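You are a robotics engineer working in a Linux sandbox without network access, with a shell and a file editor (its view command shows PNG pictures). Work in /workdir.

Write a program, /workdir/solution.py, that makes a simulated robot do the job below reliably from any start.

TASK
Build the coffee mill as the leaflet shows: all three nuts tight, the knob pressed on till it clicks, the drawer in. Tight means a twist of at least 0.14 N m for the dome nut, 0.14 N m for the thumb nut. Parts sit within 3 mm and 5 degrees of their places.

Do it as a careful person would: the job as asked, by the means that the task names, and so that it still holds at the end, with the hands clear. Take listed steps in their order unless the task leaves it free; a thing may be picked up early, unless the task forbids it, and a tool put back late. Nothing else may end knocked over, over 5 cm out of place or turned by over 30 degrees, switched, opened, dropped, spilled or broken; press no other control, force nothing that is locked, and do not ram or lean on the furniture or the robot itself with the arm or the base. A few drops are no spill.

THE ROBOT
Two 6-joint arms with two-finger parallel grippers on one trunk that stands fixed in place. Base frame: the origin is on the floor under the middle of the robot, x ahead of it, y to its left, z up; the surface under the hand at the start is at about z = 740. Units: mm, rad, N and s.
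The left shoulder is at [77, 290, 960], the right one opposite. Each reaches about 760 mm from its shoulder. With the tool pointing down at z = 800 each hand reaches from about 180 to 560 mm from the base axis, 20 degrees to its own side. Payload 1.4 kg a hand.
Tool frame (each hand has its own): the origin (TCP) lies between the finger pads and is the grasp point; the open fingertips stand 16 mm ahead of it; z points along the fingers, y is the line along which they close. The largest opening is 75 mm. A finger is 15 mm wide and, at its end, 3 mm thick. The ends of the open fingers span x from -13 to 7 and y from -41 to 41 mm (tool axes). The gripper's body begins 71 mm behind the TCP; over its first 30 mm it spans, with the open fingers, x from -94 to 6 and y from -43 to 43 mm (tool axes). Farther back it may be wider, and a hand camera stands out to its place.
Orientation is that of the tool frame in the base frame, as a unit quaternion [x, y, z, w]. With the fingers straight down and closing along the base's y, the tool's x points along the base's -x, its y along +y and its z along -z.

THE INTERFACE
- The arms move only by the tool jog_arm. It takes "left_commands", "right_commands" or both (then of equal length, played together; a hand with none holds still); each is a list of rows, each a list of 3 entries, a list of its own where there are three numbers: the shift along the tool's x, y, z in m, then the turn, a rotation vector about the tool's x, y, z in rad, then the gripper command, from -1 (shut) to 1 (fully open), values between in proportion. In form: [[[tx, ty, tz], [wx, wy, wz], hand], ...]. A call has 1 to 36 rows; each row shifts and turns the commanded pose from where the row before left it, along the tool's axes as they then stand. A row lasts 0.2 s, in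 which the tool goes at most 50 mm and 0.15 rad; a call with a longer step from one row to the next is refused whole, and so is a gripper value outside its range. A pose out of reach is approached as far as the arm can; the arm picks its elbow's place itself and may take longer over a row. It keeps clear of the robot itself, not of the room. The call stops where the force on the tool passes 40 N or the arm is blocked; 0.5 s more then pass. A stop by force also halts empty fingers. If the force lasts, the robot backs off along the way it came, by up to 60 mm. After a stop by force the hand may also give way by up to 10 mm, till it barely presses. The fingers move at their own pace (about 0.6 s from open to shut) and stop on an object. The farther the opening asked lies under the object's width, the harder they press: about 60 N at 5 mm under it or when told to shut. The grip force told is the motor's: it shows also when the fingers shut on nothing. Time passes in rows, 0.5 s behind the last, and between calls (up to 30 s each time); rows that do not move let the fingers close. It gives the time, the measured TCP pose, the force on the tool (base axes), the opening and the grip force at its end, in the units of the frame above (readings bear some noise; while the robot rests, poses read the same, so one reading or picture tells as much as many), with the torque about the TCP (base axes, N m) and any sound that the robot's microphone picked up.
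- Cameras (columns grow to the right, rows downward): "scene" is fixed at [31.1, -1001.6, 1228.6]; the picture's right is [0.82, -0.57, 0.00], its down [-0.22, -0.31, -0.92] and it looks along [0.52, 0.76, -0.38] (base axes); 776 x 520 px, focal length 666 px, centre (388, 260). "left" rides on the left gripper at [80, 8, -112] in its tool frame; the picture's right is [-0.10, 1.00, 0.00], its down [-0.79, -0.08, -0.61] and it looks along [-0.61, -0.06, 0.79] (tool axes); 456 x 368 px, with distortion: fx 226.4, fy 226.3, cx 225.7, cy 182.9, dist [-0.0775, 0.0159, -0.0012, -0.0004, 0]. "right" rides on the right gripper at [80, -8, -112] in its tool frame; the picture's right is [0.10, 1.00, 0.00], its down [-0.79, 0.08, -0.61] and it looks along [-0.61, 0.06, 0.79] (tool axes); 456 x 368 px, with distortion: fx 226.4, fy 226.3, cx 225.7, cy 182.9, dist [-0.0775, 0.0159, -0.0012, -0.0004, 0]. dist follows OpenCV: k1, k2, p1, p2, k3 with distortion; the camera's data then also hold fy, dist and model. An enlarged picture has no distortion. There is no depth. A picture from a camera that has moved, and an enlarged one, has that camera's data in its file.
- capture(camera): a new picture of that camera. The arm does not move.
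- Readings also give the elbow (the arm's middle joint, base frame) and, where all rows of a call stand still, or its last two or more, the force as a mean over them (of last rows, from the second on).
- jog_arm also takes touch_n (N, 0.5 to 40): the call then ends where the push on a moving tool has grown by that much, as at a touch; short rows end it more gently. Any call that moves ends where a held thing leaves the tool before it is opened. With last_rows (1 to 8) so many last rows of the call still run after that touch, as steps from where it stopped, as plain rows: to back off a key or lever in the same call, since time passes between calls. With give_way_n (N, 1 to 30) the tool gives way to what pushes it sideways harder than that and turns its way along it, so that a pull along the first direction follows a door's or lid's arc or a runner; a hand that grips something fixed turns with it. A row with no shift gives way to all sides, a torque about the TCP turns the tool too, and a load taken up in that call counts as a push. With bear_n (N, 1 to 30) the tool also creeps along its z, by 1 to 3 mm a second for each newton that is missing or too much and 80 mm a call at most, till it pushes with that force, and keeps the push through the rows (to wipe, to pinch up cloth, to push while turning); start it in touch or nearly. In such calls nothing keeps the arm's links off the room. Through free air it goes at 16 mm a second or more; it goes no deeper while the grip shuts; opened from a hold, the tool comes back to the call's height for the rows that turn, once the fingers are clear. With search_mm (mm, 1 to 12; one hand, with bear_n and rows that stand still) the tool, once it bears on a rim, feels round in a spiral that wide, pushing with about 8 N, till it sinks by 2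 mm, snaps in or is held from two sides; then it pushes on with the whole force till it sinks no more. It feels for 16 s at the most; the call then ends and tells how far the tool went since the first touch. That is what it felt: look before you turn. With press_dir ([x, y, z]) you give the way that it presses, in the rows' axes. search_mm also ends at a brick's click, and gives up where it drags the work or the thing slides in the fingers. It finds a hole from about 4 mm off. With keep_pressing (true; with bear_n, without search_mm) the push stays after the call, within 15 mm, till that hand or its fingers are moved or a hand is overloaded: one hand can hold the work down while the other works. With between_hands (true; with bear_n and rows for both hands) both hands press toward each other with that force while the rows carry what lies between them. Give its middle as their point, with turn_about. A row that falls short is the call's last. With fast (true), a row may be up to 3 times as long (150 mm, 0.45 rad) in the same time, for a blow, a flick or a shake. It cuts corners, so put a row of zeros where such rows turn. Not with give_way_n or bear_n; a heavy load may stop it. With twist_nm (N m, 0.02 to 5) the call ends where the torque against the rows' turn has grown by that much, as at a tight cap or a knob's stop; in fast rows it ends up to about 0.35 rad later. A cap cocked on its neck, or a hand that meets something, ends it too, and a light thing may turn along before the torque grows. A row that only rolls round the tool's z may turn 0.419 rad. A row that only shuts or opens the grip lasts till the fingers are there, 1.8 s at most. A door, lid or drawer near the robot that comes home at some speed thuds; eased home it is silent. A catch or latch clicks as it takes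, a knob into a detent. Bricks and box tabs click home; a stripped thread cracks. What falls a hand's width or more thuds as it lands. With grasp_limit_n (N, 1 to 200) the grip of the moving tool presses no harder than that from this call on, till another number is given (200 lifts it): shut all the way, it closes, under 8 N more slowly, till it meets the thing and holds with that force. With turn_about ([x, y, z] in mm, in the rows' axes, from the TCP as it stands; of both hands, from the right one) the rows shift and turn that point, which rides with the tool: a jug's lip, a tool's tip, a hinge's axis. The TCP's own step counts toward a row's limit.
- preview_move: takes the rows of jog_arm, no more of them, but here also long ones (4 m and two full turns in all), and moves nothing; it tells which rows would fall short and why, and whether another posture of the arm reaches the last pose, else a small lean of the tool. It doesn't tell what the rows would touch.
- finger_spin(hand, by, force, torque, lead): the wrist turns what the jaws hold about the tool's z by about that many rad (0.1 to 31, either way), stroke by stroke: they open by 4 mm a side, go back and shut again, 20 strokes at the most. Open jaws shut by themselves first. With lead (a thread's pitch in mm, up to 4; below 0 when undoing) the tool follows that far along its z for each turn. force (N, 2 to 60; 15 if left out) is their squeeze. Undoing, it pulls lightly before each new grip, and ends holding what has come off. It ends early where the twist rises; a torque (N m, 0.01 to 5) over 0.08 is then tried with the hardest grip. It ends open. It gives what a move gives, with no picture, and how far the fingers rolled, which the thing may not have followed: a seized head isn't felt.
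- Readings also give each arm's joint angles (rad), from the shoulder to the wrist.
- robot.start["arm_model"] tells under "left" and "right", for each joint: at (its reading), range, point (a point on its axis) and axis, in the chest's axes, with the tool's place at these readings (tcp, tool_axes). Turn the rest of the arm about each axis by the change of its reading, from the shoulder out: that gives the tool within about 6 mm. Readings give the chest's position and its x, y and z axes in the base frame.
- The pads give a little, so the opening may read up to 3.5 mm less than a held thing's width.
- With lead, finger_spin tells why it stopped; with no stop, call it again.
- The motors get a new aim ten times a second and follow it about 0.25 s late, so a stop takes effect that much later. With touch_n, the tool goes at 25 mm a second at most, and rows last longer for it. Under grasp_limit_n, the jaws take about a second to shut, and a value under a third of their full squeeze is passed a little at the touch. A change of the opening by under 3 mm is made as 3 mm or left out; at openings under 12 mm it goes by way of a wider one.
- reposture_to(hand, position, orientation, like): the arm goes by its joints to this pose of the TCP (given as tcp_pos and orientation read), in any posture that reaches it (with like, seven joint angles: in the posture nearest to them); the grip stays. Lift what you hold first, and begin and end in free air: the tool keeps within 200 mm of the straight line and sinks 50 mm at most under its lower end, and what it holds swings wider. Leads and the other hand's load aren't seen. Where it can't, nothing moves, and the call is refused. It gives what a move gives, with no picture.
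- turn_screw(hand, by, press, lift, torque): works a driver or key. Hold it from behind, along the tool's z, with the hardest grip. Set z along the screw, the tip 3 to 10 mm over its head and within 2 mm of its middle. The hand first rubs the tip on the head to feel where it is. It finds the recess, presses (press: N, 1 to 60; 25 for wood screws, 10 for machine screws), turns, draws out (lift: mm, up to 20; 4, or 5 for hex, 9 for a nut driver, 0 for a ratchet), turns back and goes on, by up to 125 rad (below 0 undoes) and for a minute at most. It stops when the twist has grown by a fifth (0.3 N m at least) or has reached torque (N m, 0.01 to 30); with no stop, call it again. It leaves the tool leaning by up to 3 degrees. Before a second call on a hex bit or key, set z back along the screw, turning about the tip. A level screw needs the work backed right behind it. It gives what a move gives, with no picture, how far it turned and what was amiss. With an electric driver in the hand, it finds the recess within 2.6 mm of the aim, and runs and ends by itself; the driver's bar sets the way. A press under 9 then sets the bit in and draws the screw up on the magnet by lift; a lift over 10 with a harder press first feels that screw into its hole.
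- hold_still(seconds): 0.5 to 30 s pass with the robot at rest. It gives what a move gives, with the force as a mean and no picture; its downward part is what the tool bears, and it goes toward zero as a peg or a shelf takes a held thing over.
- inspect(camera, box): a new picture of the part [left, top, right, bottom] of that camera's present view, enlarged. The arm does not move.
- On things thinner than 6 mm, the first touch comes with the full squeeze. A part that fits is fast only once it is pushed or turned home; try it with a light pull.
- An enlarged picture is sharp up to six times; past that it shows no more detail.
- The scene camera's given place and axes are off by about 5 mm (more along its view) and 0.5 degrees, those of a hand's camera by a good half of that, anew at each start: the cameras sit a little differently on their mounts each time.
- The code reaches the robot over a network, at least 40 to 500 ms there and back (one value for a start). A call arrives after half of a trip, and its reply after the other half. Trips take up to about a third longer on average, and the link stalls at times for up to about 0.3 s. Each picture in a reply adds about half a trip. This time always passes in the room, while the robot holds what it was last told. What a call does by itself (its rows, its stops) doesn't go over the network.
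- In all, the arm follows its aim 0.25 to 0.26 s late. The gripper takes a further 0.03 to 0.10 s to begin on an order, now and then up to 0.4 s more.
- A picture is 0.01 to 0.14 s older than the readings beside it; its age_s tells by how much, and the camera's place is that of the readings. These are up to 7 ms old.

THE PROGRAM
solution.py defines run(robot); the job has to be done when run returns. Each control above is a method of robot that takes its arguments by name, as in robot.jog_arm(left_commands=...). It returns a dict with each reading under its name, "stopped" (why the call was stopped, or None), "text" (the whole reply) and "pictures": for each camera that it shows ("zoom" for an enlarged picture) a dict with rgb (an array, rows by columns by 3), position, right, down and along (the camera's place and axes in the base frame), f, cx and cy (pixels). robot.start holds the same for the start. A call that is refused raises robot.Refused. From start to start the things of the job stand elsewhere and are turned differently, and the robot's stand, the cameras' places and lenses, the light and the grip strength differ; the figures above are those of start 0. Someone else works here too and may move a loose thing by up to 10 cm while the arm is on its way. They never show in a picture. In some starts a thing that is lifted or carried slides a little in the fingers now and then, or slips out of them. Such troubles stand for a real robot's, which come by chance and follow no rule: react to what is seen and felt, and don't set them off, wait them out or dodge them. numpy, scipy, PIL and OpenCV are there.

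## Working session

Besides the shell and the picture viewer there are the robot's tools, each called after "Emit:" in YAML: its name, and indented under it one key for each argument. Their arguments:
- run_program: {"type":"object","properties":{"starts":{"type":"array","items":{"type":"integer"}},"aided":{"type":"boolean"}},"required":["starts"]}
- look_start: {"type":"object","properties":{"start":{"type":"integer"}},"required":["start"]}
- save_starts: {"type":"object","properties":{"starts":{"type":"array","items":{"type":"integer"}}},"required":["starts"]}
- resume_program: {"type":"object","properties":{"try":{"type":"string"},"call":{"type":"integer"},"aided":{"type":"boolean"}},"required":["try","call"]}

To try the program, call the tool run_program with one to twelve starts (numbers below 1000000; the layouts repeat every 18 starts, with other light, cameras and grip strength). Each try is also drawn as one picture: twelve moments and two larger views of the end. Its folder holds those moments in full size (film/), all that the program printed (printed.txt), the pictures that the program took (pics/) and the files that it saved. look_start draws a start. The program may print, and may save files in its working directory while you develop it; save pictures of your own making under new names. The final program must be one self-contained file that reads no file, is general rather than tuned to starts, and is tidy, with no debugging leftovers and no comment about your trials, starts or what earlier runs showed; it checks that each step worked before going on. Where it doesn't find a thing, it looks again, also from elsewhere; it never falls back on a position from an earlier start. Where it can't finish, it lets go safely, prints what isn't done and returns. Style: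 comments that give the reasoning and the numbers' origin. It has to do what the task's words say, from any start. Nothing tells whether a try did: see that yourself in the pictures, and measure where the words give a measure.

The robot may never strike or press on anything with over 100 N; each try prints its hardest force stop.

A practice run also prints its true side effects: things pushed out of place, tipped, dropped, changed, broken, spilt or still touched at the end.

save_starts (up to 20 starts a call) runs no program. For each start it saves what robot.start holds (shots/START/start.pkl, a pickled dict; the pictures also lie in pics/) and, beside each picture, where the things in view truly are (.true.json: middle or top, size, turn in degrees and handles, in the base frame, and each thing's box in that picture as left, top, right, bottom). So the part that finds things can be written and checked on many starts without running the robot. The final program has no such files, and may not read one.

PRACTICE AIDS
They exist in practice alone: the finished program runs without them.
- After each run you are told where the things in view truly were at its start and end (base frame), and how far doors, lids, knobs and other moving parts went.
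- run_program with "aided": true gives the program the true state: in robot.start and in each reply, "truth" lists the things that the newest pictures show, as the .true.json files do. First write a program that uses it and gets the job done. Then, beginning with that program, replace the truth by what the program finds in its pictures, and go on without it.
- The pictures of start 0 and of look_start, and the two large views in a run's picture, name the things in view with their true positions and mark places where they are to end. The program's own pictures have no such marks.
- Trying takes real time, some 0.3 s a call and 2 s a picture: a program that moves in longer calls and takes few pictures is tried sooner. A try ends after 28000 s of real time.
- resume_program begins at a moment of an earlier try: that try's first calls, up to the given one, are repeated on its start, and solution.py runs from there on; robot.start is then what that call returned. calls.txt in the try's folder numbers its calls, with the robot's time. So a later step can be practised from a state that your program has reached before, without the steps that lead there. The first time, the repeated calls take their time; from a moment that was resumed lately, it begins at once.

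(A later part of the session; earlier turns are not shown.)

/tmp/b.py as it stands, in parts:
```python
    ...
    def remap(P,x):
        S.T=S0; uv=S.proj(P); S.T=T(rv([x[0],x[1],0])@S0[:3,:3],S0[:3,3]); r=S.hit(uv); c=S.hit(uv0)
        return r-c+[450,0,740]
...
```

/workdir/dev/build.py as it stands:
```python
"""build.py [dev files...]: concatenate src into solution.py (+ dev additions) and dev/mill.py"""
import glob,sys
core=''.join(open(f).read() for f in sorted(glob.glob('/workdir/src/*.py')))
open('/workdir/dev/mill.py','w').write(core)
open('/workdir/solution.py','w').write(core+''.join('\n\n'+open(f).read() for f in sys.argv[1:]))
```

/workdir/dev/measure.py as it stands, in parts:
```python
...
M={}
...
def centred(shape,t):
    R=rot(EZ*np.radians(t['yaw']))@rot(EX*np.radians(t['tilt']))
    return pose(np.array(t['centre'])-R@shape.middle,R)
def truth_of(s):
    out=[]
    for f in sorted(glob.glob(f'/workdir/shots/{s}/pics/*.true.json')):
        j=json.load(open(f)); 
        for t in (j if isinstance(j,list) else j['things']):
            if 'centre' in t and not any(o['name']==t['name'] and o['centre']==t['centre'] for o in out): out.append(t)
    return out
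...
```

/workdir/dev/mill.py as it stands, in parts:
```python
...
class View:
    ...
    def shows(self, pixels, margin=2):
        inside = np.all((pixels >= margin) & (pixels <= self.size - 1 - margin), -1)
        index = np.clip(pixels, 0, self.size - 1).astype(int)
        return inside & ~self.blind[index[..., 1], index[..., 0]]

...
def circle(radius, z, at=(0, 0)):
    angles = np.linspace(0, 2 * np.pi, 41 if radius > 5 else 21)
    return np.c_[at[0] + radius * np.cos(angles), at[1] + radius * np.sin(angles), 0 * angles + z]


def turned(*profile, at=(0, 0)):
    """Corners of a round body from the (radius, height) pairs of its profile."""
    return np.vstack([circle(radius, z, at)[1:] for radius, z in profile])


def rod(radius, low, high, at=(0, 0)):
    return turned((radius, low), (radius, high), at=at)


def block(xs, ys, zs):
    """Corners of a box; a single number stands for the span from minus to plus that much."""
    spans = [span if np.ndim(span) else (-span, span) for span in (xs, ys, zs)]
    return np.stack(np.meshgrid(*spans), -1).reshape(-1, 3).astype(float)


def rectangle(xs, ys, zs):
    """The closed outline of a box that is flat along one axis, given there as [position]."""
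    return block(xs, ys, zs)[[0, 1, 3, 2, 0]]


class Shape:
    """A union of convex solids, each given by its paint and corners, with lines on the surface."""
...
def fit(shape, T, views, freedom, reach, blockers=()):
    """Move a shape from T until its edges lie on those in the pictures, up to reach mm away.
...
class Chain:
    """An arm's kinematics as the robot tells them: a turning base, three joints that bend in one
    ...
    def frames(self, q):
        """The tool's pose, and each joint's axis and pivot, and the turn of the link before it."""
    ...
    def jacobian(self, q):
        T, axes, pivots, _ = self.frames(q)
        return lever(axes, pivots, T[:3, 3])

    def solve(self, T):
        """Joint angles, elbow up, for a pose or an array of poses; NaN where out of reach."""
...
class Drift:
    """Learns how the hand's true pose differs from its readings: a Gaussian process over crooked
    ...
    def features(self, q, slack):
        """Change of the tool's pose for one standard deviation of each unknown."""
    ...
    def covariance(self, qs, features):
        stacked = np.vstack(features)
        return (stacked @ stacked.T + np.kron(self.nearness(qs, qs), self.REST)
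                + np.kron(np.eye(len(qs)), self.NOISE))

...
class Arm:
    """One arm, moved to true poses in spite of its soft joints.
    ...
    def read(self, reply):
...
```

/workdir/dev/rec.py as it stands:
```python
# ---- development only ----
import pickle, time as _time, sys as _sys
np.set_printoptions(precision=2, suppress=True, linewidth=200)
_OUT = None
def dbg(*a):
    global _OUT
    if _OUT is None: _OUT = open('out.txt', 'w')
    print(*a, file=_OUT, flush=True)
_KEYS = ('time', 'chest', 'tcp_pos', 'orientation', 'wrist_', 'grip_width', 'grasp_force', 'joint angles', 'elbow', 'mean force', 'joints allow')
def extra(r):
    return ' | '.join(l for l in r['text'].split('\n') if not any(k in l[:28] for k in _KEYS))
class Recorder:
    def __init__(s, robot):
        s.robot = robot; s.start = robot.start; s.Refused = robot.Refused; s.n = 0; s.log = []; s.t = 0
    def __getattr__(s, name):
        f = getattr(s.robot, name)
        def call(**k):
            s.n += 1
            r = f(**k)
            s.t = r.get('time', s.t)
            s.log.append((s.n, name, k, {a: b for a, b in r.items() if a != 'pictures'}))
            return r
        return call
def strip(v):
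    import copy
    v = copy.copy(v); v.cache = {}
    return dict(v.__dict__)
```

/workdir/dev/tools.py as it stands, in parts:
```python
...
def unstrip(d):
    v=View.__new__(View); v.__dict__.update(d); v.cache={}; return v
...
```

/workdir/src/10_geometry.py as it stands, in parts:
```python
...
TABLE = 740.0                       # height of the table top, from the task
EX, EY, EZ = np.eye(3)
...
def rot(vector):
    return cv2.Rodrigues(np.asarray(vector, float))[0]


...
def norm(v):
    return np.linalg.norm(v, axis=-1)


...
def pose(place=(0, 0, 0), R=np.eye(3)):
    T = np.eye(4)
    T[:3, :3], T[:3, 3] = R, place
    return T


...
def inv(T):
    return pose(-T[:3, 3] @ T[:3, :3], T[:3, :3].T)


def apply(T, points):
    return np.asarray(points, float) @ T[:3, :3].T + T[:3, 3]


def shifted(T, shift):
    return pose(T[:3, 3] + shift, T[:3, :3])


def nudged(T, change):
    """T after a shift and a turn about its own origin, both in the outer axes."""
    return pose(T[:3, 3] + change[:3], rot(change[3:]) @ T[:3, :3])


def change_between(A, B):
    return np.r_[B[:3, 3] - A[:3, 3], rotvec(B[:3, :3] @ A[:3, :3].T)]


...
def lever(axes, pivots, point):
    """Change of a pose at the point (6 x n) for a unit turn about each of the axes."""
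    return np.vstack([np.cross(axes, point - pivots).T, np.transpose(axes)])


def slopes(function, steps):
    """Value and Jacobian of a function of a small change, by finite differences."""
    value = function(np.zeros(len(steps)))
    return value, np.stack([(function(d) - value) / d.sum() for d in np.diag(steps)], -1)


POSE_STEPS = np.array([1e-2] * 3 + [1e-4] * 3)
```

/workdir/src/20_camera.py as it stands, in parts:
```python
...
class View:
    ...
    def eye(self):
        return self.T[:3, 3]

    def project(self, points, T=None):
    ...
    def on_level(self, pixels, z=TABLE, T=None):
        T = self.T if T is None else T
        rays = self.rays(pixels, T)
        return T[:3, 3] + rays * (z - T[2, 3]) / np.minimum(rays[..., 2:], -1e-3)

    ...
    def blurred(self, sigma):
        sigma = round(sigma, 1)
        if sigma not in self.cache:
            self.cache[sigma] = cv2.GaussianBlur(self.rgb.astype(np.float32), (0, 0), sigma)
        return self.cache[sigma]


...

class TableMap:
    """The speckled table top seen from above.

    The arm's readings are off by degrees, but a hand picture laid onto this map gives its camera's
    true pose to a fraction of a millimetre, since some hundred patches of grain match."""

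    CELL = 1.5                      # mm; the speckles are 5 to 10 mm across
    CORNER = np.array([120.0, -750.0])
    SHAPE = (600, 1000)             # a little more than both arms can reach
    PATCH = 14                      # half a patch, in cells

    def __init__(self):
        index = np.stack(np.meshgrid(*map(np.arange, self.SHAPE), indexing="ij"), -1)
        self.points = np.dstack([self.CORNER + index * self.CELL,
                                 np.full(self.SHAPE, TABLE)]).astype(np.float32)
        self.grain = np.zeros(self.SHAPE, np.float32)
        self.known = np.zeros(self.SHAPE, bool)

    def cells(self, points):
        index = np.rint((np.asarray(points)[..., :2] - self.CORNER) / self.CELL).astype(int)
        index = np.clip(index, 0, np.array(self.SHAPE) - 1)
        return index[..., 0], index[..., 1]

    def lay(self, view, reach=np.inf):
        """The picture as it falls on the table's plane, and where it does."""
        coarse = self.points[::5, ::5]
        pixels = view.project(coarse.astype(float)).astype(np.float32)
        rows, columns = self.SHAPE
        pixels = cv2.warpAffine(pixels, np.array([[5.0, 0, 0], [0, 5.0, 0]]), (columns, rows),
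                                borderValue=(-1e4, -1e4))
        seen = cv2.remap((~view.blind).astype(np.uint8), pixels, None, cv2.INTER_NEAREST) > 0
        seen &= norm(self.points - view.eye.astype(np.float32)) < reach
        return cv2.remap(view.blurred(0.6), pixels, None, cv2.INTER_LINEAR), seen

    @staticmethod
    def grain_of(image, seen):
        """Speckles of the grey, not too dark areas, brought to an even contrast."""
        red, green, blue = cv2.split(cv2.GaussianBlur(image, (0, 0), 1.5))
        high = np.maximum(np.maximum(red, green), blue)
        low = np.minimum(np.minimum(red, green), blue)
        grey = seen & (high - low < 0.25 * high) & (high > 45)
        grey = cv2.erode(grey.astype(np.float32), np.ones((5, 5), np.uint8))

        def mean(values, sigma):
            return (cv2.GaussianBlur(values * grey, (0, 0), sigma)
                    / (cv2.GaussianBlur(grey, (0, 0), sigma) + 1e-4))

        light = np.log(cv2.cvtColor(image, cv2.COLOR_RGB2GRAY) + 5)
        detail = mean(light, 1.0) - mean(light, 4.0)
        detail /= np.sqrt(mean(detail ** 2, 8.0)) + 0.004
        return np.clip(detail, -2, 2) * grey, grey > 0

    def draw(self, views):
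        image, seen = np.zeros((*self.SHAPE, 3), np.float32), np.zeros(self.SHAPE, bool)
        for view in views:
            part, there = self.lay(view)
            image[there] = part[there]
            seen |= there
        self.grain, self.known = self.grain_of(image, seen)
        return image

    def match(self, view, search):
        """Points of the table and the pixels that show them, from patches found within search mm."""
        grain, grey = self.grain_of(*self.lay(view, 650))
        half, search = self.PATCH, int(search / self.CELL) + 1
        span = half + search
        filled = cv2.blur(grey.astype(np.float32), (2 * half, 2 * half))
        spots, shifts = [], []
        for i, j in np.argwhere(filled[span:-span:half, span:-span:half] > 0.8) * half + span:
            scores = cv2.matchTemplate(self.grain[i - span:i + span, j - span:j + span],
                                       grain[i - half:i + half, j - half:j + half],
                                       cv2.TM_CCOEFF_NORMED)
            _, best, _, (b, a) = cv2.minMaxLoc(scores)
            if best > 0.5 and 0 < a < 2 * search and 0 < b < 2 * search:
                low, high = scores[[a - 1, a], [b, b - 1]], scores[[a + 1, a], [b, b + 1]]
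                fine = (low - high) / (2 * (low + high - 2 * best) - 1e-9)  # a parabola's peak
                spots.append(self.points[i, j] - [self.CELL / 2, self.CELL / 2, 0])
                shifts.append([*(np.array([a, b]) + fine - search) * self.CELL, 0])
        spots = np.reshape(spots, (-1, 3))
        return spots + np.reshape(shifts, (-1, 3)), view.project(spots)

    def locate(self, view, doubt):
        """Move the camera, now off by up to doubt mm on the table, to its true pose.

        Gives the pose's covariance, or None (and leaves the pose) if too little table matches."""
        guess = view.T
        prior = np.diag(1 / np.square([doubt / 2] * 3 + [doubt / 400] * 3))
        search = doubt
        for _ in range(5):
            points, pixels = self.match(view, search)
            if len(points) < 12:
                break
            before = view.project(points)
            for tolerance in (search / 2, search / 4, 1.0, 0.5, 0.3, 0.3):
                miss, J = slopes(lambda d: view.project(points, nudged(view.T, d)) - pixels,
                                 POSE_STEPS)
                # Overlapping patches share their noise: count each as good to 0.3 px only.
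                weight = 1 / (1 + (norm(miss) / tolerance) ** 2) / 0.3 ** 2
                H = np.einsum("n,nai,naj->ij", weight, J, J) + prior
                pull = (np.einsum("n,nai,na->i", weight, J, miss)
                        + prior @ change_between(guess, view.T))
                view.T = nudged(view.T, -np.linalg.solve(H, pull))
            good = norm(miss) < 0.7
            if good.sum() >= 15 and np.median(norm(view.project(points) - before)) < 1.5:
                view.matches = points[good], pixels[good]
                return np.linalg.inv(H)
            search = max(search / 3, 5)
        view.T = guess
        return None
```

```bash
cd /workdir && python3 - <<'E'
s=open('src/20_camera.py').read()
i=s.index('class TableMap:')
s=s[:i]+'''class TableMap:
    """The speckled table top seen from above.

    The arm's readings are off by degrees, but a hand picture laid onto this map gives its camera's
    true pose to a fraction of a millimetre, since some hundred patches of grain match."""

    CELL = 1.5                      # mm; the speckles are 5 to 10 mm across
    CORNER = np.array([120.0, -750.0])
    SHAPE = (600, 1000)             # a little more than both arms can reach
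    PATCH = 14                      # half a patch, in cells

    def __init__(self):
        self.grain = np.zeros(self.SHAPE, np.float32)
        self.image = np.zeros((*self.SHAPE, 3), np.float32)
        self.coarse = self.points(np.moveaxis(np.mgrid[:self.SHAPE[0]:5, :self.SHAPE[1]:5], 0, -1))

    def points(self, cells):
        return np.insert(self.CORNER + np.asarray(cells) * self.CELL, 2, TABLE, axis=-1)

    def cells(self, points):
        index = np.rint((np.asarray(points)[..., :2] - self.CORNER) / self.CELL).astype(int)
        index = np.clip(index, 0, np.array(self.SHAPE) - 1)
        return index[..., 0], index[..., 1]

    def spread(self, coarse):
        return cv2.warpAffine(coarse.astype(np.float32), np.array([[5.0, 0, 0], [0, 5.0, 0]]),
                              self.SHAPE[::-1], borderMode=cv2.BORDER_REPLICATE)

    def lay(self, view):
        """The picture as it falls on the table's plane, and how many pixels a cell gets."""
        pixels = self.spread(view.project(self.coarse))
        seen = cv2.remap((~view.blind).astype(np.uint8), pixels, None, cv2.INTER_NEAREST)
        # Along the line of sight the picture is foreshortened, and that limits its worth.
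        finest = view.f[0] * self.CELL * (view.eye[2] - TABLE) / norm(self.coarse - view.eye) ** 2
        return cv2.remap(view.blurred(0.6), pixels, None, cv2.INTER_LINEAR), seen * self.spread(finest)

    def grain_of(self, view):
        """Speckles of the grey, not too dark areas, brought to an even contrast; and their worth."""
        image, worth = self.lay(view)
        red, green, blue = cv2.split(cv2.GaussianBlur(image, (0, 0), 1.5))
        high = np.maximum(np.maximum(red, green), blue)
        low = np.minimum(np.minimum(red, green), blue)
        grey = (worth > 0.3) & (high - low < 0.25 * high) & (high > 45)
        grey = cv2.erode(grey.astype(np.float32), np.ones((5, 5), np.uint8))

        def mean(values, sigma):
            return (cv2.GaussianBlur(values * grey, (0, 0), sigma)
                    / (cv2.GaussianBlur(grey, (0, 0), sigma) + 1e-4))

        light = np.log(cv2.cvtColor(image, cv2.COLOR_RGB2GRAY) + 5)
        detail = mean(light, 1.0) - mean(light, 4.0)
        detail /= np.sqrt(mean(detail ** 2, 8.0)) + 0.004
        return np.clip(detail, -2, 2) * grey, np.minimum(worth, 1.2) * grey

    def blend(self, views):
        """The views' common grain, with the finer views counting for more."""
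        total, weight = 0, 1e-3
        for view in views:
            grain, worth = self.grain_of(view)
            total, weight = total + grain * worth ** 2, weight + worth ** 2
        return total / weight

    def match(self, grain, other, search):
        """Places in one grain, and the same places in the other, up to search mm away."""
        half, search = self.PATCH, int(search / self.CELL) + 1
        span = half + search
        filled = cv2.blur(((grain != 0) & (other != 0)).astype(np.float32), (2 * half, 2 * half))
        spots, shifts = [], []
        for i, j in np.argwhere(filled[span:-span:half, span:-span:half] > 0.8) * half + span:
            scores = cv2.matchTemplate(other[i - span:i + span, j - span:j + span],
                                       grain[i - half:i + half, j - half:j + half],
                                       cv2.TM_CCOEFF_NORMED)
            _, best, _, (b, a) = cv2.minMaxLoc(scores)
            if best > 0.55 and 0 < a < 2 * search and 0 < b < 2 * search:
                low, high = scores[[a - 1, a], [b, b - 1]], scores[[a + 1, a], [b, b + 1]]
                fine = (low - high) / (2 * (low + high - 2 * best) - 1e-9)  # a parabola's peak
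                # Along a straight edge, such as a floor board's, the match is undecided.
                if scores[max(a - 4, 0):a + 5:8, max(b - 4, 0):b + 5:4].max() < best - 0.15:
                    spots.append([i - 0.5, j - 0.5])
                    shifts.append(np.array([a, b]) + fine - search)
        spots = np.reshape(spots, (-1, 2))
        return self.points(spots), self.points(spots + np.reshape(shifts, (-1, 2)))

    def locate(self, view, doubt):
        """Move the camera, now off by up to doubt mm on the table, to its true pose.

        Gives the pose's covariance, or None (and leaves the pose) if too little table matches."""
        guess = view.T
        prior = np.diag(1 / np.square([doubt / 2] * 3 + [doubt / 400] * 3))
        search = doubt
        for _ in range(4):
            seeming, points = self.match(self.grain_of(view)[0], self.grain, search)
            if len(points) < 12:
                break
            pixels, before = view.project(seeming), view.project(points)
            for tolerance in (search / 2, search / 4, 1.0, 0.5, 0.3, 0.3):
                miss, J = slopes(lambda d: view.project(points, nudged(view.T, d)) - pixels,
                                 POSE_STEPS)
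                H, pull = normal_equations(miss, J, tolerance)
                view.T = nudged(view.T, -np.linalg.solve(
                    H + prior, pull + prior @ change_between(guess, view.T)))
            if np.sum(norm(miss) < 0.7) >= 15 and np.median(norm(pixels - before)) < 3:
                return np.linalg.inv(H + prior)
            search = max(search / 3, 5)
        view.T = guess
        return None


def normal_equations(miss, J, tolerance):
    """For matches that miss by so many pixels; those beyond the tolerance count less and less."""
    # Overlapping patches share their noise: count each as good to 0.3 px only.
    weight = 1 / (1 + (norm(miss) / tolerance) ** 2) ** 2 / 0.3 ** 2
    return np.einsum("n,nai,naj->ij", weight, J, J), np.einsum("n,nai,na->i", weight, J, miss)
'''
open('src/20_camera.py','w').write(s)
E
cat > dev/cal.py <<'E'
import sys,time; sys.path.insert(0,'/workdir/dev')
from measure import *
from itertools import combinations
def hand_shape(w):
    sol=[]
    for sg in (1,-1):
        y=w/2
        lv=[block((-6,6),(y,y+3),[16]),block((-33,6),(y,y+8),[-12]),block((-58,6),(y,y+15),[-33]),block((-96,6),(y,y+21),[-47]),block((-96,6),(y,y+24),[-71])]
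        sol+=[('black',np.vstack(lv[k:k+2])*[1,sg,1]) for k in range(4)]
    return Shape(*sol,('black',block((-96,7),46,(-95,-60))),('black',rod(32,-200,-95,(-44,0))))
def fingertips(w):
    sol=[]
    for sg in (1,-1):
        a=np.vstack([block(5.75,(0.05,2.9),[15.5]),block((-27.5,5.75),[0.05],[-12.5]),[[5.75,7.9,-12.5],[-27.5,5.9,-12.5]]])+[0,w/2,0]
        sol.append((0,a*[1,sg,1]))
    sh=Shape(*sol); k=np.any(sh.ends[:,:,2]>0,1); sh.ends,sh.sides=sh.ends[k],sh.sides[k]; sh.sharp=np.zeros(k.sum(),bool); return sh
def calibrate(tm,scene,tiles,shots,verbose=False):
    """shots: (arm, view, told, q, slack), grouped by arm"""
    arms=list(dict.fromkeys(s[0] for s in shots))
    prior=block_diag(np.diag(1/np.square([6.0]*3+[0.009]*3)),*(np.linalg.inv(arm.drift.covariance(np.array([s[3] for s in shots if s[0] is arm]),[arm.drift.features(*s[3:]) for s in shots if s[0] is arm])) for arm in arms))
    views=[scene]+[s[1] for s in shots]; told=[scene.given]+[s[2] for s in shots]; mounts=[np.eye(4)]+[s[0].mount for s in shots]
    errors=np.zeros((len(views),6))
    def camera(k,d=0): return nudged(told[k],errors[k]+d)@mounts[k]
    for search in (60,15,5):
        grains=[tm.blend(tiles)]+[tm.grain_of(v)[0] for v in views[1:]]
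        pairs=[]
        for i,j in combinations(range(len(views)),2):
            a,b=tm.match(grains[j],grains[i],search)
            if len(a)>=8: pairs.append((i,j,views[i].project(b),views[j].project(a)))
        for tol in (search,search/2,search/4,search/8,search/12):
            H,pull=prior.copy(),prior@errors.ravel(); good=np.zeros(len(views),int); res=[]
            for i,j,a,b in pairs:
                miss,J=slopes(lambda d:views[j].project(views[i].on_level(a,T=camera(i,d[:6])),camera(j,d[6:]))-b,np.tile(POSE_STEPS,2))
                h,p=normal_equations(miss,J,max(tol,0.6)); idx=np.r_[6*i:6*i+6,6*j:6*j+6]; H[np.ix_(idx,idx)]+=h; pull[idx]+=p
                good[[i,j]]+=np.sum(norm(miss)<0.7); res+=list(norm(miss))
            errors-=np.linalg.solve(H,pull).reshape(-1,6)
        for k,v in enumerate(views): v.T=camera(k)
        for t in tiles: t.T=scene.T@inv(scene.given)@t.given
        if verbose: print(search,len(pairs),len(res),np.median(res).round(2),good,errors[0]*[1,1,1,57,57,57],'chi',round(errors.ravel()@prior@errors.ravel(),1),'of',errors.size)
    return errors
class FakeRobot: pass
def load(s,run='008'):
    saved,log,truth,st=pickle.load(open(f'/workdir/runs/{run}_start{s}/log.pkl','rb'))
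    r=FakeRobot(); r.start=pickle.load(open(f'/workdir/shots/{s}/start.pkl','rb'))
    arms={k:Arm(r,k) for k in ('left','right')}
    for side,a in arms.items():
        n,d,x=[e for e in saved if e[0]==side+'_fingers'][0]; v=unstrip(d); v.T=a.mount
        T,sc=fit(fingertips(x[3]),np.eye(4),[v],np.diag([3,3,3,0,0,0.0]),9); a.mount=inv(T)@a.mount; assert sc>0.8,sc
    shots=[]
    for n,d,x in saved:
        if n in arms:
            v=unstrip(d); a=arms[n]; v.T=x[0]@a.mount
            v.blind=cv2.dilate(hand_shape(x[3]).draw(np.zeros(v.rgb.shape[:2],np.uint8),x[0],v),np.ones((7,7),np.uint8))>0
            shots.append((a,v,*x[:3]))
    return unstrip(saved[0][1]),[unstrip(d) for n,d,x in saved if n=='tile'],shots,truth_of(s)
if __name__=='__main__':
    for s in map(int,sys.argv[1:]):
        scene,tiles,shots,truth=load(s); tm=TableMap(); t0=time.time(); print('start',s)
        calibrate(tm,scene,tiles,shots,True); print('time',round(time.time()-t0,1))
        for v in [scene]+tiles+[x[1] for x in shots]: v.cache={}
        pickle.dump((scene.__dict__,[t.__dict__ for t in tiles],[(x[0].side,x[1].__dict__,*x[2:],x[0].mount) for x in shots],truth),open(f'/workdir/v/cal{s}.pkl','wb'))
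E
python3 dev/build.py dev/rec.py dev/e2.py; export OMP_NUM_THREADS=1 OPENBLAS_NUM_THREADS=1; python3 dev/cal.py 0 1 2 3 4 > v/o1 2>&1 & python3 dev/cal.py 5 6 7 8 > v/o2 2>&1; wait; cat v/o1 v/o2
```

```text
start 0
60 69 6005 0.25 [1255  484  466  720  609  247  813  679  529  557  569  626  244  710  462] [-11.89   7.74  -9.34   0.02  -0.08  -0.1 ] chi 73.6 of 90
15 70 6134 0.12 [1471  580  559  837  817  444  989  812  720  627  669  903  349  794  567] [-11.92   6.59  -8.55   0.    -0.08  -0.07] chi 62.2 of 90
5 69 6033 0.11 [1504  616  584  870  815  447  998  806  751  659  683  883  345  819  584] [-12.14   6.64  -8.55  -0.    -0.09  -0.08] chi 61.4 of 90
time 18.9
start 1
60 68 6741 0.19 [2300  550  719  846  792  249  818  685  648  668  763  543  367  960  830] [ 2.38  1.43 -2.96 -0.21  0.61 -0.23] chi 41.0 of 90
15 69 7030 0.13 [2511  636  772  933  949  338  934  791  763  704  865  759  428 1056  939] [ 3.08  1.8  -2.84 -0.22  0.65 -0.23] chi 38.9 of 90
5 69 6898 0.12 [2495  655  759  939  917  355  972  810  761  719  842  726  406 1048  930] [ 2.98  1.7  -2.86 -0.22  0.65 -0.22] chi 39.1 of 90
time 15.8
start 2
60 71 8327 0.18 [3360  767  718 1102  834  518 1089  975  827  628  779  692  466 1059  796] [ 4.23 -3.08  1.36  0.    0.28  0.61] chi 37.5 of 90
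15 72 8671 0.12 [3572  909  755 1196  960  617 1193 1049  875  659  865  821  529 1213  879] [ 3.61 -2.43  1.29 -0.03  0.24  0.62] chi 37.1 of 90
5 73 8576 0.11 [3609  921  749 1215  961  618 1224 1089  879  657  875  846  536 1209  868] [ 3.37 -2.38  0.99 -0.03  0.22  0.63] chi 36.5 of 90
time 16.5
start 3
60 70 8003 0.2 [2863  602  758  988  926  461  947  903  435  419  813  940  478  900  741] [17.86 11.51  0.61 -0.08  0.01  0.89] chi 60.2 of 90
15 75 8304 0.12 [3080  741  836 1119 1169  564 1089 1046  505  448  947 1133  570 1063  870] [18.07 11.56  1.06 -0.09  0.    0.88] chi 57.9 of 90
5 72 8062 0.1 [3100  722  826 1098 1203  570 1105 1051  518  468  959 1145  570 1069  866] [18.1  11.74  0.72 -0.08 -0.    0.89] chi 58.1 of 90
time 16.3
start 4
60 71 7400 0.17 [2003  667  616  820  806  498  822  844  962  511  836  860  631 1084 1072] [-21.84  -5.12  -3.22  -0.12  -0.6   -1.13] chi 78.4 of 90
15 72 7634 0.13 [2068  748  607  896  912  655  931  942 1184  524  894 1096  748 1174 1159] [-21.9   -5.53  -2.78  -0.13  -0.61  -1.12] chi 73.6 of 90
5 72 7588 0.12 [2059  739  624  900  906  641  946  957 1148  528  892 1092  747 1136 1149] [-21.98  -5.74  -2.56  -0.14  -0.62  -1.11] chi 71.3 of 90
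time 15.8
start 5
60 68 6637 0.24 [2006  442  513  800  733  243  844  706  823  624  755  588  347 1039  737] [-21.53  10.9    1.84  -0.21  -0.44   1.29] chi 93.9 of 90
15 71 7594 0.15 [2490  736  621 1007 1039  429 1058  910 1000  713  914  894  442 1175  858] [-20.49  10.49   1.65  -0.2   -0.37   1.3 ] chi 90.0 of 90
5 70 7339 0.14 [2482  690  585  978 1005  394 1027  880  987  705  916  870  446 1170  847] [-20.6   10.66   1.19  -0.22  -0.38   1.32] chi 90.3 of 90
time 18.2
start 6
60 67 5571 0.17 [1240  620  673  936  761  274  843  745  437  406  577  457  362  680  723] [-1.32 -1.21  2.09  0.08 -0.3   0.21] chi 33.9 of 90
15 67 5535 0.12 [1241  643  709  992  847  329  950  847  516  430  642  560  407  752  801] [-0.93 -1.5   2.27  0.08 -0.31  0.24] chi 31.8 of 90
5 68 5558 0.11 [1262  684  702 1002  858  340  943  846  506  427  634  584  415  752  785] [-1.08 -1.49  2.23  0.08 -0.31  0.24] chi 31.9 of 90
time 16.7
start 7
60 62 6103 0.21 [2294  295  406  578  544  189  509  594  707  627  908  669  341 1047  848] [32.22  7.27  0.86  0.19 -0.12 -2.63] chi 159.0 of 90
15 68 7623 0.11 [3090  509  607  855  832  475  953  851  938  727 1063  968  613 1207 1008] [31.93  7.31  0.5   0.18 -0.1  -2.6 ] chi 152.3 of 90
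5 68 7618 0.11 [3089  510  608  853  857  492  955  849  943  727 1045  951  592 1202 1015] [31.7   7.32  0.35  0.17 -0.12 -2.59] chi 151.0 of 90
time 15.6
start 8
60 71 7216 0.16 [2593  769  603  967  667  543 1022 1048  679  441  665  950  325  779  535] [-4.23 -8.17 -1.19  0.58  0.19 -0.01] chi 41.5 of 90
15 71 7341 0.11 [2758  862  631 1063  816  638 1102 1108  787  500  746 1118  418  876  593] [-3.99 -8.15 -0.7   0.57  0.21 -0.01] chi 39.7 of 90
5 71 7248 0.11 [2759  880  626 1071  803  621 1113 1126  780  499  749 1120  407  866  600] [-4.02 -8.17 -0.59  0.57  0.2  -0.01] chi 38.1 of 90
time 16.4
```

```bash
cd /workdir && cat > dev/cat.py <<'E'
import sys; sys.path.insert(0,'/workdir/dev')
from measure import *
X90=rot(EX*np.pi/2)
SH=dict(
 box=Shape(('brown',block(75,75,(4,13))),('brown',block(71,71,(13,78))),('brown',block(74,74,(78,88))),('steel',rod(3,88,104,(54.5,54.5))),('steel',rod(3,88,104,(-54.5,-54.5))),lines=[circle(20.3,88),rectangle(51,[-71],(13.1,54.5))]),
 spindle=Shape(('dark',rod(3,0,7.2)),('dark',turned((14.7,7.2),(7,31.3))),('steel',rod(4.9,31.3,120.6)),('steel',rod(4.3,120.6,128.5)),('steel',rod(2.8,128.5,134.5))),
 burr=Shape(('dark',rod(19.2,0,20.8)),('dark',rod(27,20.8,23.8)),('dark',turned((19.6,23.8),(19.6,31.5),(18.6,33))),lines=[circle(16,33)]),
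 hopper=Shape(('red',rod(26,4,14)),('red',turned((26,14),(42.6,36),(42.6,44.6))),('red',rod(10.1,40,63)),('red',block(70,10,(2,7))),('red',rod(11.8,0,7.3,(77,0))),('red',rod(11.8,0,7.3,(-77,0))),lines=[circle(39.6,44.6),circle(5.5,63),circle(3.7,7.3,(77,0)),circle(3.7,7.3,(-77,0))]),
 thumb=Shape(('brass',rod(10.9,0.8,11)),lines=[circle(10.5,12),circle(3.4,12)]),
 lid=Shape(('brass',rod(44.1,0,1.7)),('brass',rod(15.5,5.7,16)),lines=[circle(10.6,16)]),
 sleeve=Shape(('black',rod(8.9,0,12)),lines=[circle(5.8,11.8)]),
 ring=Shape(('steel',rod(17.2,0.7,7.3)),lines=[circle(16.6,8),circle(5.65,7.3)]),
 crank=Shape(('black',block(10.9,10.9,(0,7.8))),('black',block((10.9,77),6,(1,7.2))),('black',rod(10.6,0,8.2,(85,0))),('steel',rod(2.9,8.2,24,(85,0))),lines=[rectangle(3.9,3.9,[7.8])]),
 dome=Shape(('steel',rod(10.9,0.8,9.6)),('steel',turned((9,11),(6.6,16),(1,18)))),
 knob=Shape(('wood',rod(9.1,0,18)),('wood',turned((9.1,18),(15,23),(15,33.5),(13,36.5),(6.5,39)))),
 drawer=Shape(('wood',block(48,(0,116),(0,34))),('brown',block(55.5,(-8,0),(0,41))),('white',rod(8.7,18,28.5,(0,20))@X90.T),('white',rod(3.5,8,18,(0,20))@X90.T),lines=[rectangle(44,(4,112),[34])]),
 stand=Shape(('wood',rod(28,0,12)),lines=[circle(4,12)]))
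NAMES={m.truth:k for k,m in M.items()}
def loadcal(s):
    scene,tiles,shots,truth=pickle.load(open(f'/workdir/v/cal{s}.pkl','rb'))
    return unstrip(scene),[unstrip(t) for t in tiles],[(x[0],unstrip(x[1]),*x[2:]) for x in shots],truth
E
cat > dev/anchor.py <<'E'
from cat import *
out={}
for s in range(9):
    scene,tiles,shots,truth=loadcal(s); A=[];B=[];Z=[]
    for t in truth:
        n=NAMES.get(t['name'])
        if n not in('lid','burr','thumb','sleeve','hopper','ring'): continue
        sh=SH[n]; T=centred(sh,t); T[2,3]=740; c=np.array(t['centre'])
        g=scene.on_level(scene.project(c,scene.given),c[2]); T=shifted(T,g-c)
        vs=[x[1] for x in shots if x[1].shows(x[1].project(g),15) and norm(x[1].eye-g)<500]
        if not vs: continue
        best=max((fit(sh,shifted(T,(dx,dy,0)),vs[:3],np.diag([10,10,0,0,0,0.05]),7) for dx in(-20,-10,0,10,20) for dy in (-20,-10,0,10,20)),key=lambda e:e[1])
        if best[1]>0.55:
            T,_=fit(sh,best[0],vs,np.diag([10,10,3,0,0,0.05]),2); A.append(c[0]+1j*c[1]); B.append(T[0,3]+1j*T[1,3]); Z.append(T[2,3]-740)
    A=np.array(A);B=np.array(B); k=np.linalg.lstsq(np.c_[A,np.ones(len(A))],B,rcond=None)[0]; out[s]=k
    print(s,len(A),'scale',round(abs(k[0]),4),'yaw',round(np.angle(k[0],True),2),'shift@450',np.round(k[0]*450+k[1]-450,1),'res',abs(k[0]*A+k[1]-B),'z',np.array(Z),flush=True)
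pickle.dump(out,open('/workdir/v/anchor.pkl','wb'))
E
export OMP_NUM_THREADS=1 OPENBLAS_NUM_THREADS=1; cd dev; time python3 anchor.py
```

```text
0 6 scale 1.0018 yaw -0.36 shift@450 (-6-0.7j) res [0.27 0.54 0.49 0.34 0.46 0.83] z [-0.88 -1.11 -0.75 -0.83  0.24 -0.63]
1 6 scale 1.0029 yaw -0.44 shift@450 (-2.4-1.3j) res [0.7  0.17 1.34 0.27 0.28 0.48] z [-0.81 -1.17 -0.39 -0.55 -0.58 -0.12]
2 7 scale 1.0032 yaw 0.26 shift@450 (4.3+2.4j) res [0.99 0.9  2.04 0.57 0.64 0.75 0.22] z [-1.17 -1.34 -4.09 -0.83 -0.46 -0.24 -0.52]
3 7 scale 1.0028 yaw 1.14 shift@450 (-1+6.8j) res [0.26 0.41 0.28 0.3  0.43 0.44 0.28] z [-0.37 -0.43 -0.66 -0.68 -0.37 -0.47 -0.65]
4 5 scale 1.0027 yaw -0.9 shift@450 (-3.8-5.1j) res [0.51 1.1  0.66 0.54 0.57] z [-0.4  -0.99 -0.03 -0.9  -0.38]
5 6 scale 0.9987 yaw 0.91 shift@450 (-11.3+7.2j) res [0.17 0.29 0.24 0.58 0.3  0.24] z [-0.86 -1.03 -0.81 -0.41 -0.98 -0.3 ]
6 6 scale 1.001 yaw -0.52 shift@450 (4.4-4.1j) res [1.06 0.64 0.38 0.48 0.53 0.39] z [ 0.63 -0.63 -0.25  0.62 -0.51 -0.03]
7 6 scale 1.0085 yaw -2.49 shift@450 (-0.4-14.1j) res [0.3  0.46 0.31 0.36 0.38 0.43] z [-0.77 -0.89  0.43 -0.2  -0.55  0.08]
8 6 scale 0.9988 yaw -0.0 shift@450 (1.1-0.3j) res [0.57 0.77 0.19 1.01 0.4  0.81] z [-1.06 -0.9  -0.37  0.28 -0.36 -0.32]
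real	0m24.166s
user	0m23.875s
sys	0m0.212s
```

```bash
cd /workdir/dev && cat > hyper.py <<'E'
from cat import *
from scipy.optimize import minimize
anchor=pickle.load(open('/workdir/v/anchor.pkl','rb')); data=[]
for s in range(9):
    scene,tiles,shots,truth=loadcal(s); k=anchor[s]; st=pickle.load(open(f'/workdir/shots/{s}/start.pkl','rb'))
    for side in ('left','right'):
        ch=Chain(st,side); E=[];Q=[];S=[]
        for sd,v,told,q,slack,mount in shots:
            if sd!=side: continue
            z=(v.eye[0]+1j*v.eye[1]-k[1])/k[0]; T=pose((z.real,z.imag,740+(v.eye[2]-740)/abs(k[0])),rot(-EZ*np.angle(k[0]))@v.T[:3,:3])@inv(mount)
            E.append(change_between(told,T)); Q.append(q); S.append(slack)
        E=np.array(E); J=np.vstack([ch.jacobian(q) for q in Q]); w=np.tile([1,1,1,300,300,300],len(Q))
        x=np.linalg.lstsq(J*w[:,None],E.ravel()*w,rcond=None)[0]; r=(E.ravel()-J@x).reshape(-1,6)
        print(s,side,'offsets deg',x*57.3,'rest',r.std(0)*[1,1,1,57,57,57],'mean rest',r.mean(0)[:3])
        data.append((ch,np.array(Q),np.array(S),E))
pickle.dump(data,open('/workdir/v/hyper.pkl','wb'))
E
export OMP_NUM_THREADS=1 OPENBLAS_NUM_THREADS=1; python3 hyper.py
```

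```text
0 left offsets deg [ 0.64  0.4  -0.37  0.33  2.51  3.8 ] rest [1.01 0.86 0.81 0.44 0.33 0.14] mean rest [ 0.53 -0.02 -0.01]
0 right offsets deg [-0.81  1.54 -1.75  2.15 -1.36  2.96] rest [2.   3.75 2.35 0.53 0.29 0.1 ] mean rest [ 3.25 -1.12  0.12]
1 left offsets deg [ 0.38 -0.29  0.33 -0.32  1.69  3.38] rest [1.27 1.2  1.02 0.41 0.33 0.14] mean rest [-0.51 -0.55 -0.06]
1 right offsets deg [-0.61  0.81 -0.83  0.98 -0.68  2.1 ] rest [1.14 2.17 1.39 0.36 0.28 0.12] mean rest [ 1.77 -0.47  0.05]
2 left offsets deg [-0.41 -0.45  0.84 -0.87 -1.57 -3.16] rest [1.   1.91 1.46 0.59 0.36 0.14] mean rest [-1.02 -0.28 -0.06]
2 right offsets deg [-0.3  -1.12  1.46 -1.81 -0.75  0.65] rest [0.91 3.16 1.53 0.4  0.28 0.07] mean rest [-2.39 -0.04 -0.08]
3 left offsets deg [ 0.46  1.59 -1.67  2.28  1.32  0.06] rest [1.39 3.59 2.7  0.62 0.33 0.09] mean rest [3.22 0.25 0.09]
3 right offsets deg [ 0.3  -1.47  1.76 -2.28  1.17  1.9 ] rest [1.04 3.94 1.87 0.22 0.22 0.12] mean rest [-3.23  0.2  -0.13]
4 left offsets deg [ 0.03 -1.    1.25 -1.5   0.21  0.23] rest [1.25 2.69 1.78 0.59 0.39 0.09] mean rest [-2.01 -0.54 -0.11]
4 right offsets deg [-0.23  2.29 -2.54  3.1  -0.46 -1.04] rest [1.85 5.21 3.12 0.52 0.29 0.12] mean rest [4.48 0.03 0.11]
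5 left offsets deg [-1.09  2.58 -2.9   4.02 -2.23  0.13] rest [2.35 7.54 3.34 0.48 0.41 0.15] mean rest [6.16 0.34 0.16]
5 right offsets deg [-0.78  0.59 -0.69  0.78 -1.29  2.69] rest [1.44 1.52 1.19 0.42 0.32 0.1 ] mean rest [ 0.68 -1.08  0.04]
6 left offsets deg [ 0.02 -1.89  2.23 -2.5   0.93  3.5 ] rest [0.88 3.53 2.29 0.31 0.27 0.13] mean rest [-3.07  0.08 -0.12]
6 right offsets deg [-0.2  -0.27  0.25 -0.25 -0.35 -0.54] rest [0.89 1.44 1.16 0.37 0.25 0.12] mean rest [-0.98  0.18 -0.06]
7 left offsets deg [ 1.47 -3.32  3.86 -4.68  3.72 -0.18] rest [3.77 7.74 4.41 0.34 0.37 0.16] mean rest [-6.74 -2.26 -0.3 ]
7 right offsets deg [ 0.41  3.36 -3.89  5.12  1.4   1.11] rest [2.58 8.53 3.87 0.34 0.31 0.15] mean rest [6.93 0.37 0.14]
8 left offsets deg [-0.78 -0.9   1.11 -1.24 -1.85 -0.12] rest [0.75 1.79 1.41 0.49 0.32 0.11] mean rest [-1.24  0.3  -0.04]
8 right offsets deg [-0.29 -0.25  0.22 -0.34 -1.05 -2.78] rest [0.66 1.31 0.86 0.34 0.28 0.12] mean rest [-0.83 -0.06 -0.05]
```

```bash
cd /workdir/dev && cat > hyper2.py <<'E'
from cat import *
from scipy.optimize import minimize
data=pickle.load(open('/workdir/v/hyper.pkl','rb'))
def groups(ch,q,slack):
    T,axes,pivots,turns=ch.frames(q); tcp=T[:3,3]; R=T[:3,:3]; J=lever(axes,pivots,tcp)
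    loads=np.array(Drift.MASSES)[:,None]*[0,0,-9.81e-3]
    tq=np.array([axes[j]@np.cross(pivots[1:]-pivots[j],loads)[j:].sum(0) for j in range(6)])
    G={}
    for j in range(6): G[f'off{j}']=J[:,j:j+1]*0.01
    for j in range(6): G[f'slack{j}']=J[:,j:j+1]*slack[j]*0.003
    for j in (1,2,3): G[f'sag{j}']=J[:,j:j+1]*tq[j]*0.004
    G['gain']=J*(q-[0,0.4,1.4,1.3,1.57,0])*0.01
    G['sin2']=np.hstack([J*np.sin(2*q),J*np.cos(2*q)])*0.003
    for nm,z in (('tcp',0),('z70',-70),('z166',-166)): G['rot_'+nm]=lever(R.T,apply(T,[-44*(z<0),0,z]),tcp)*0.02
    G['tooltr']=np.vstack([R,0*R])*1.5
    G['basetr']=np.eye(6)[:,:3]*1.5; G['baserot']=lever(np.eye(3),pivots[0],tcp)*0.005
    G['baserot_tcp']=np.eye(6)[:,3:]*0.005
    G['linkrot']=np.hstack([lever(r.T,p,tcp) for r,p in zip(turns[1:],pivots[1:])])*0.003
    G['linktr']=np.hstack([np.vstack([r,0*r]) for r in turns[1:]])*1.0
    return G
K=[]
for ch,Q,S,E in data:
    gs=[groups(ch,q,s) for q,s in zip(Q,S)]; F={k:np.vstack([g[k] for g in gs]) for k in gs[0]}; C={k:f@f.T for k,f in F.items()}
    for L in (0.35,1.0):
        near=np.exp(-np.sum((Q[:,None]-Q[None])**2,-1)/(2*L**2))
        C[f'restp{L}']=np.kron(near,np.diag([.36]*3+[0]*3)); C[f'restr{L}']=np.kron(near,np.diag([0]*3+[0.002**2]*3))
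    K.append((C,E.ravel(),F))
keys=list(K[0][0]); N=np.kron(np.eye(7),np.diag(np.square([0.15]*3+[0.0006]*3)))
def nll(x):
    f=0;g=np.zeros(len(x))
    for C,e,F in K:
        A=N+sum(np.exp(2*a)*C[k] for a,k in zip(x,keys)); Ai=np.linalg.inv(A); al=Ai@e
        f+=0.5*e@al+0.5*np.linalg.slogdet(A)[1]; W=Ai-np.outer(al,al)
        g+=[np.exp(2*a)*np.sum(W*C[k]) for a,k in zip(x,keys)]
    return f,g
r=minimize(nll,np.zeros(len(keys)),jac=True,method='L-BFGS-B',bounds=[(-5,2.5)]*len(keys))
print(nll(np.zeros(len(keys)))[0],r.fun); print({k:round(float(np.exp(a)),2) for k,a in zip(keys,r.x)})
W={}; loo=[]
for C,e,F in K:
    A=N+sum(np.exp(2*a)*C[k] for a,k in zip(r.x,keys)); Ai=np.linalg.inv(A); al=Ai@e
    for a,k in zip(r.x,keys):
        if k in F and np.exp(a)>0.1 and F[k].shape[1]<=6: W.setdefault(k,[]).append(np.exp(2*a)*F[k].T@al)
    for i in range(7): s=slice(6*i,6*i+6); loo.append(np.linalg.solve(Ai[s,s],al[s]))
print('loo',np.std(loo,0)*[1,1,1,57,57,57])
for k,w in W.items(): print(k,np.mean(w,0),np.std(w,0))
E
export OMP_NUM_THREADS=1 OPENBLAS_NUM_THREADS=1; python3 hyper2.py
```

```text
-925.158625583294 -1676.7727033216365
{'off0': 0.01, 'off1': 1.05, 'off2': 0.01, 'off3': 4.0, 'off4': 2.97, 'off5': 3.92, 'slack0': 0.78, 'slack1': 0.31, 'slack2': 0.01, 'slack3': 0.01, 'slack4': 0.42, 'slack5': 0.49, 'sag1': 0.17, 'sag2': 0.01, 'sag3': 6.3, 'gain': 0.01, 'sin2': 0.14, 'rot_tcp': 0.01, 'rot_z70': 0.24, 'rot_z166': 0.01, 'tooltr': 0.18, 'basetr': 4.12, 'baserot': 2.24, 'baserot_tcp': 0.18, 'linkrot': 0.01, 'linktr': 0.32, 'restp0.35': 0.52, 'restr0.35': 0.46, 'restp1.0': 0.01, 'restr1.0': 0.01}
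loo [0.63 0.6  0.35 0.1  0.11 0.08]
off1 [0.85] [0.51]
off3 [0.32] [3.98]
off4 [-0.31] [2.96]
off5 [1.53] [3.57]
slack0 [-0.75] [0.17]
slack1 [-0.27] [0.09]
slack4 [-0.35] [0.13]
slack5 [-0.44] [0.15]
sag1 [0.15] [0.03]
sag3 [6.11] [1.29]
rot_z70 [-0.01 -0.23  0.  ] [0.15 0.18 0.03]
tooltr [-0.09 -0.02 -0.05] [0.14 0.08 0.02]
basetr [ 1.74 -0.57 -0.63] [6.52 1.51 1.39]
baserot [-0.21 -3.3  -0.2 ] [0.56 1.17 1.51]
baserot_tcp [-0.05 -0.08  0.02] [0.07 0.03 0.06]
```

```bash
cd /workdir/dev && python3 - <<'E'
s=open('hyper2.py').read()
s=s.replace("""    loads=np.array(Drift.MASSES)[:,None]*[0,0,-9.81e-3]
    tq=np.array([axes[j]@np.cross(pivots[1:]-pivots[j],loads)[j:].sum(0) for j in range(6)])""","""    com=apply(T,[-40,0,-120]); tq=np.sum(axes*np.cross(com-pivots,[0,0,-9.81e-3]),-1)""")
s=s.replace("for j in (1,2,3): G[f'sag{j}']","for j in (1,2,3,4): G[f'sag{j}']")
s=s.replace("print('loo'","print(np.c_[W['off3'],W['off4'],W['off5'],W['basetr'],W['baserot']]);print('loo'")
exec(s)
E
```

```text
-933.3599673935319 -1707.2049474157834
{'off0': 0.01, 'off1': 0.98, 'off2': 0.01, 'off3': 4.11, 'off4': 2.97, 'off5': 3.89, 'slack0': 0.78, 'slack1': 0.29, 'slack2': 0.01, 'slack3': 0.14, 'slack4': 0.19, 'slack5': 0.44, 'sag1': 0.44, 'sag2': 0.01, 'sag3': 6.52, 'sag4': 7.37, 'gain': 0.01, 'sin2': 0.01, 'rot_tcp': 0.12, 'rot_z70': 0.16, 'rot_z166': 0.01, 'tooltr': 0.1, 'basetr': 4.11, 'baserot': 2.22, 'baserot_tcp': 0.17, 'linkrot': 0.01, 'linktr': 0.35, 'restp0.35': 0.45, 'restr0.35': 0.45, 'restp1.0': 0.01, 'restr1.0': 0.01}
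[[  0.8    4.02   6.65   2.2    0.04  -0.25  -0.3   -3.46  -2.51]
 [  3.86  -2.95   5.94   7.2   -2.63  -1.56  -0.32  -3.43  -0.99]
 [ -0.07   2.58   5.46   0.26  -0.94  -0.48  -0.14  -3.75  -0.98]
 [  2.16  -1.52   4.09   4.3   -1.4   -1.44  -0.12  -2.55  -0.87]
 [ -0.93  -3.12  -5.52  -0.74  -0.03  -1.59   0.36  -5.18   1.29]
 [ -2.89  -1.39   1.22  -3.62  -0.44   0.12   0.05  -3.79  -0.56]
 [  4.24   1.72   0.4    7.24   0.82  -2.55   0.28  -4.2   -2.37]
 [ -3.78   2.05   3.34  -5.41   0.11   0.82   0.58  -2.2    1.32]
 [ -1.94   0.21  -0.02  -2.4   -0.9   -0.03   0.03  -5.72   0.37]
 [  5.46  -1.6   -1.59   9.81  -0.21  -2.1   -0.65  -3.37  -0.4 ]
 [  8.01  -4.52   0.59  13.26   1.1   -2.72  -0.02  -1.94   2.95]
 [  0.97  -3.17   5.53   2.24  -2.82   0.57  -0.77  -3.04  -0.8 ]
 [ -3.19   1.34   6.21  -4.7    0.72  -0.16  -0.12  -2.73  -0.66]
 [ -0.6   -0.95  -0.84  -0.74   0.03   1.26  -0.3   -2.8   -0.41]
 [ -7.25   6.87  -1.74 -11.43  -4.87   2.52  -1.69  -2.92  -2.34]
 [  8.83   1.55   1.92  14.49   0.42  -1.6   -1.16  -0.53   1.67]
 [ -1.08  -3.95  -0.01  -1.22   1.23  -1.04   0.5   -4.2    2.24]
 [ -0.74  -2.18  -4.57  -0.68  -0.37   0.39   0.26  -2.99  -0.46]]
loo [0.53 0.56 0.35 0.09 0.1  0.08]
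off1 [0.77] [0.49]
off3 [0.66] [4.05]
off4 [-0.28] [2.95]
off5 [1.5] [3.57]
slack0 [-0.75] [0.16]
slack1 [-0.26] [0.09]
slack3 [-0.04] [0.07]
slack4 [-0.06] [0.09]
slack5 [-0.39] [0.15]
sag1 [0.41] [0.08]
sag3 [6.29] [1.45]
sag4 [6.72] [1.74]
rot_tcp [-0.01 -0.04  0.01] [0.05 0.11 0.03]
rot_z70 [ 0.   -0.13  0.  ] [0.1  0.09 0.01]
basetr [ 1.67 -0.56 -0.55] [6.53 1.51 1.36]
baserot [-0.2  -3.27 -0.19] [0.56 1.15 1.52]
baserot_tcp [-0.05 -0.07  0.02] [0.08 0.04 0.05]
```

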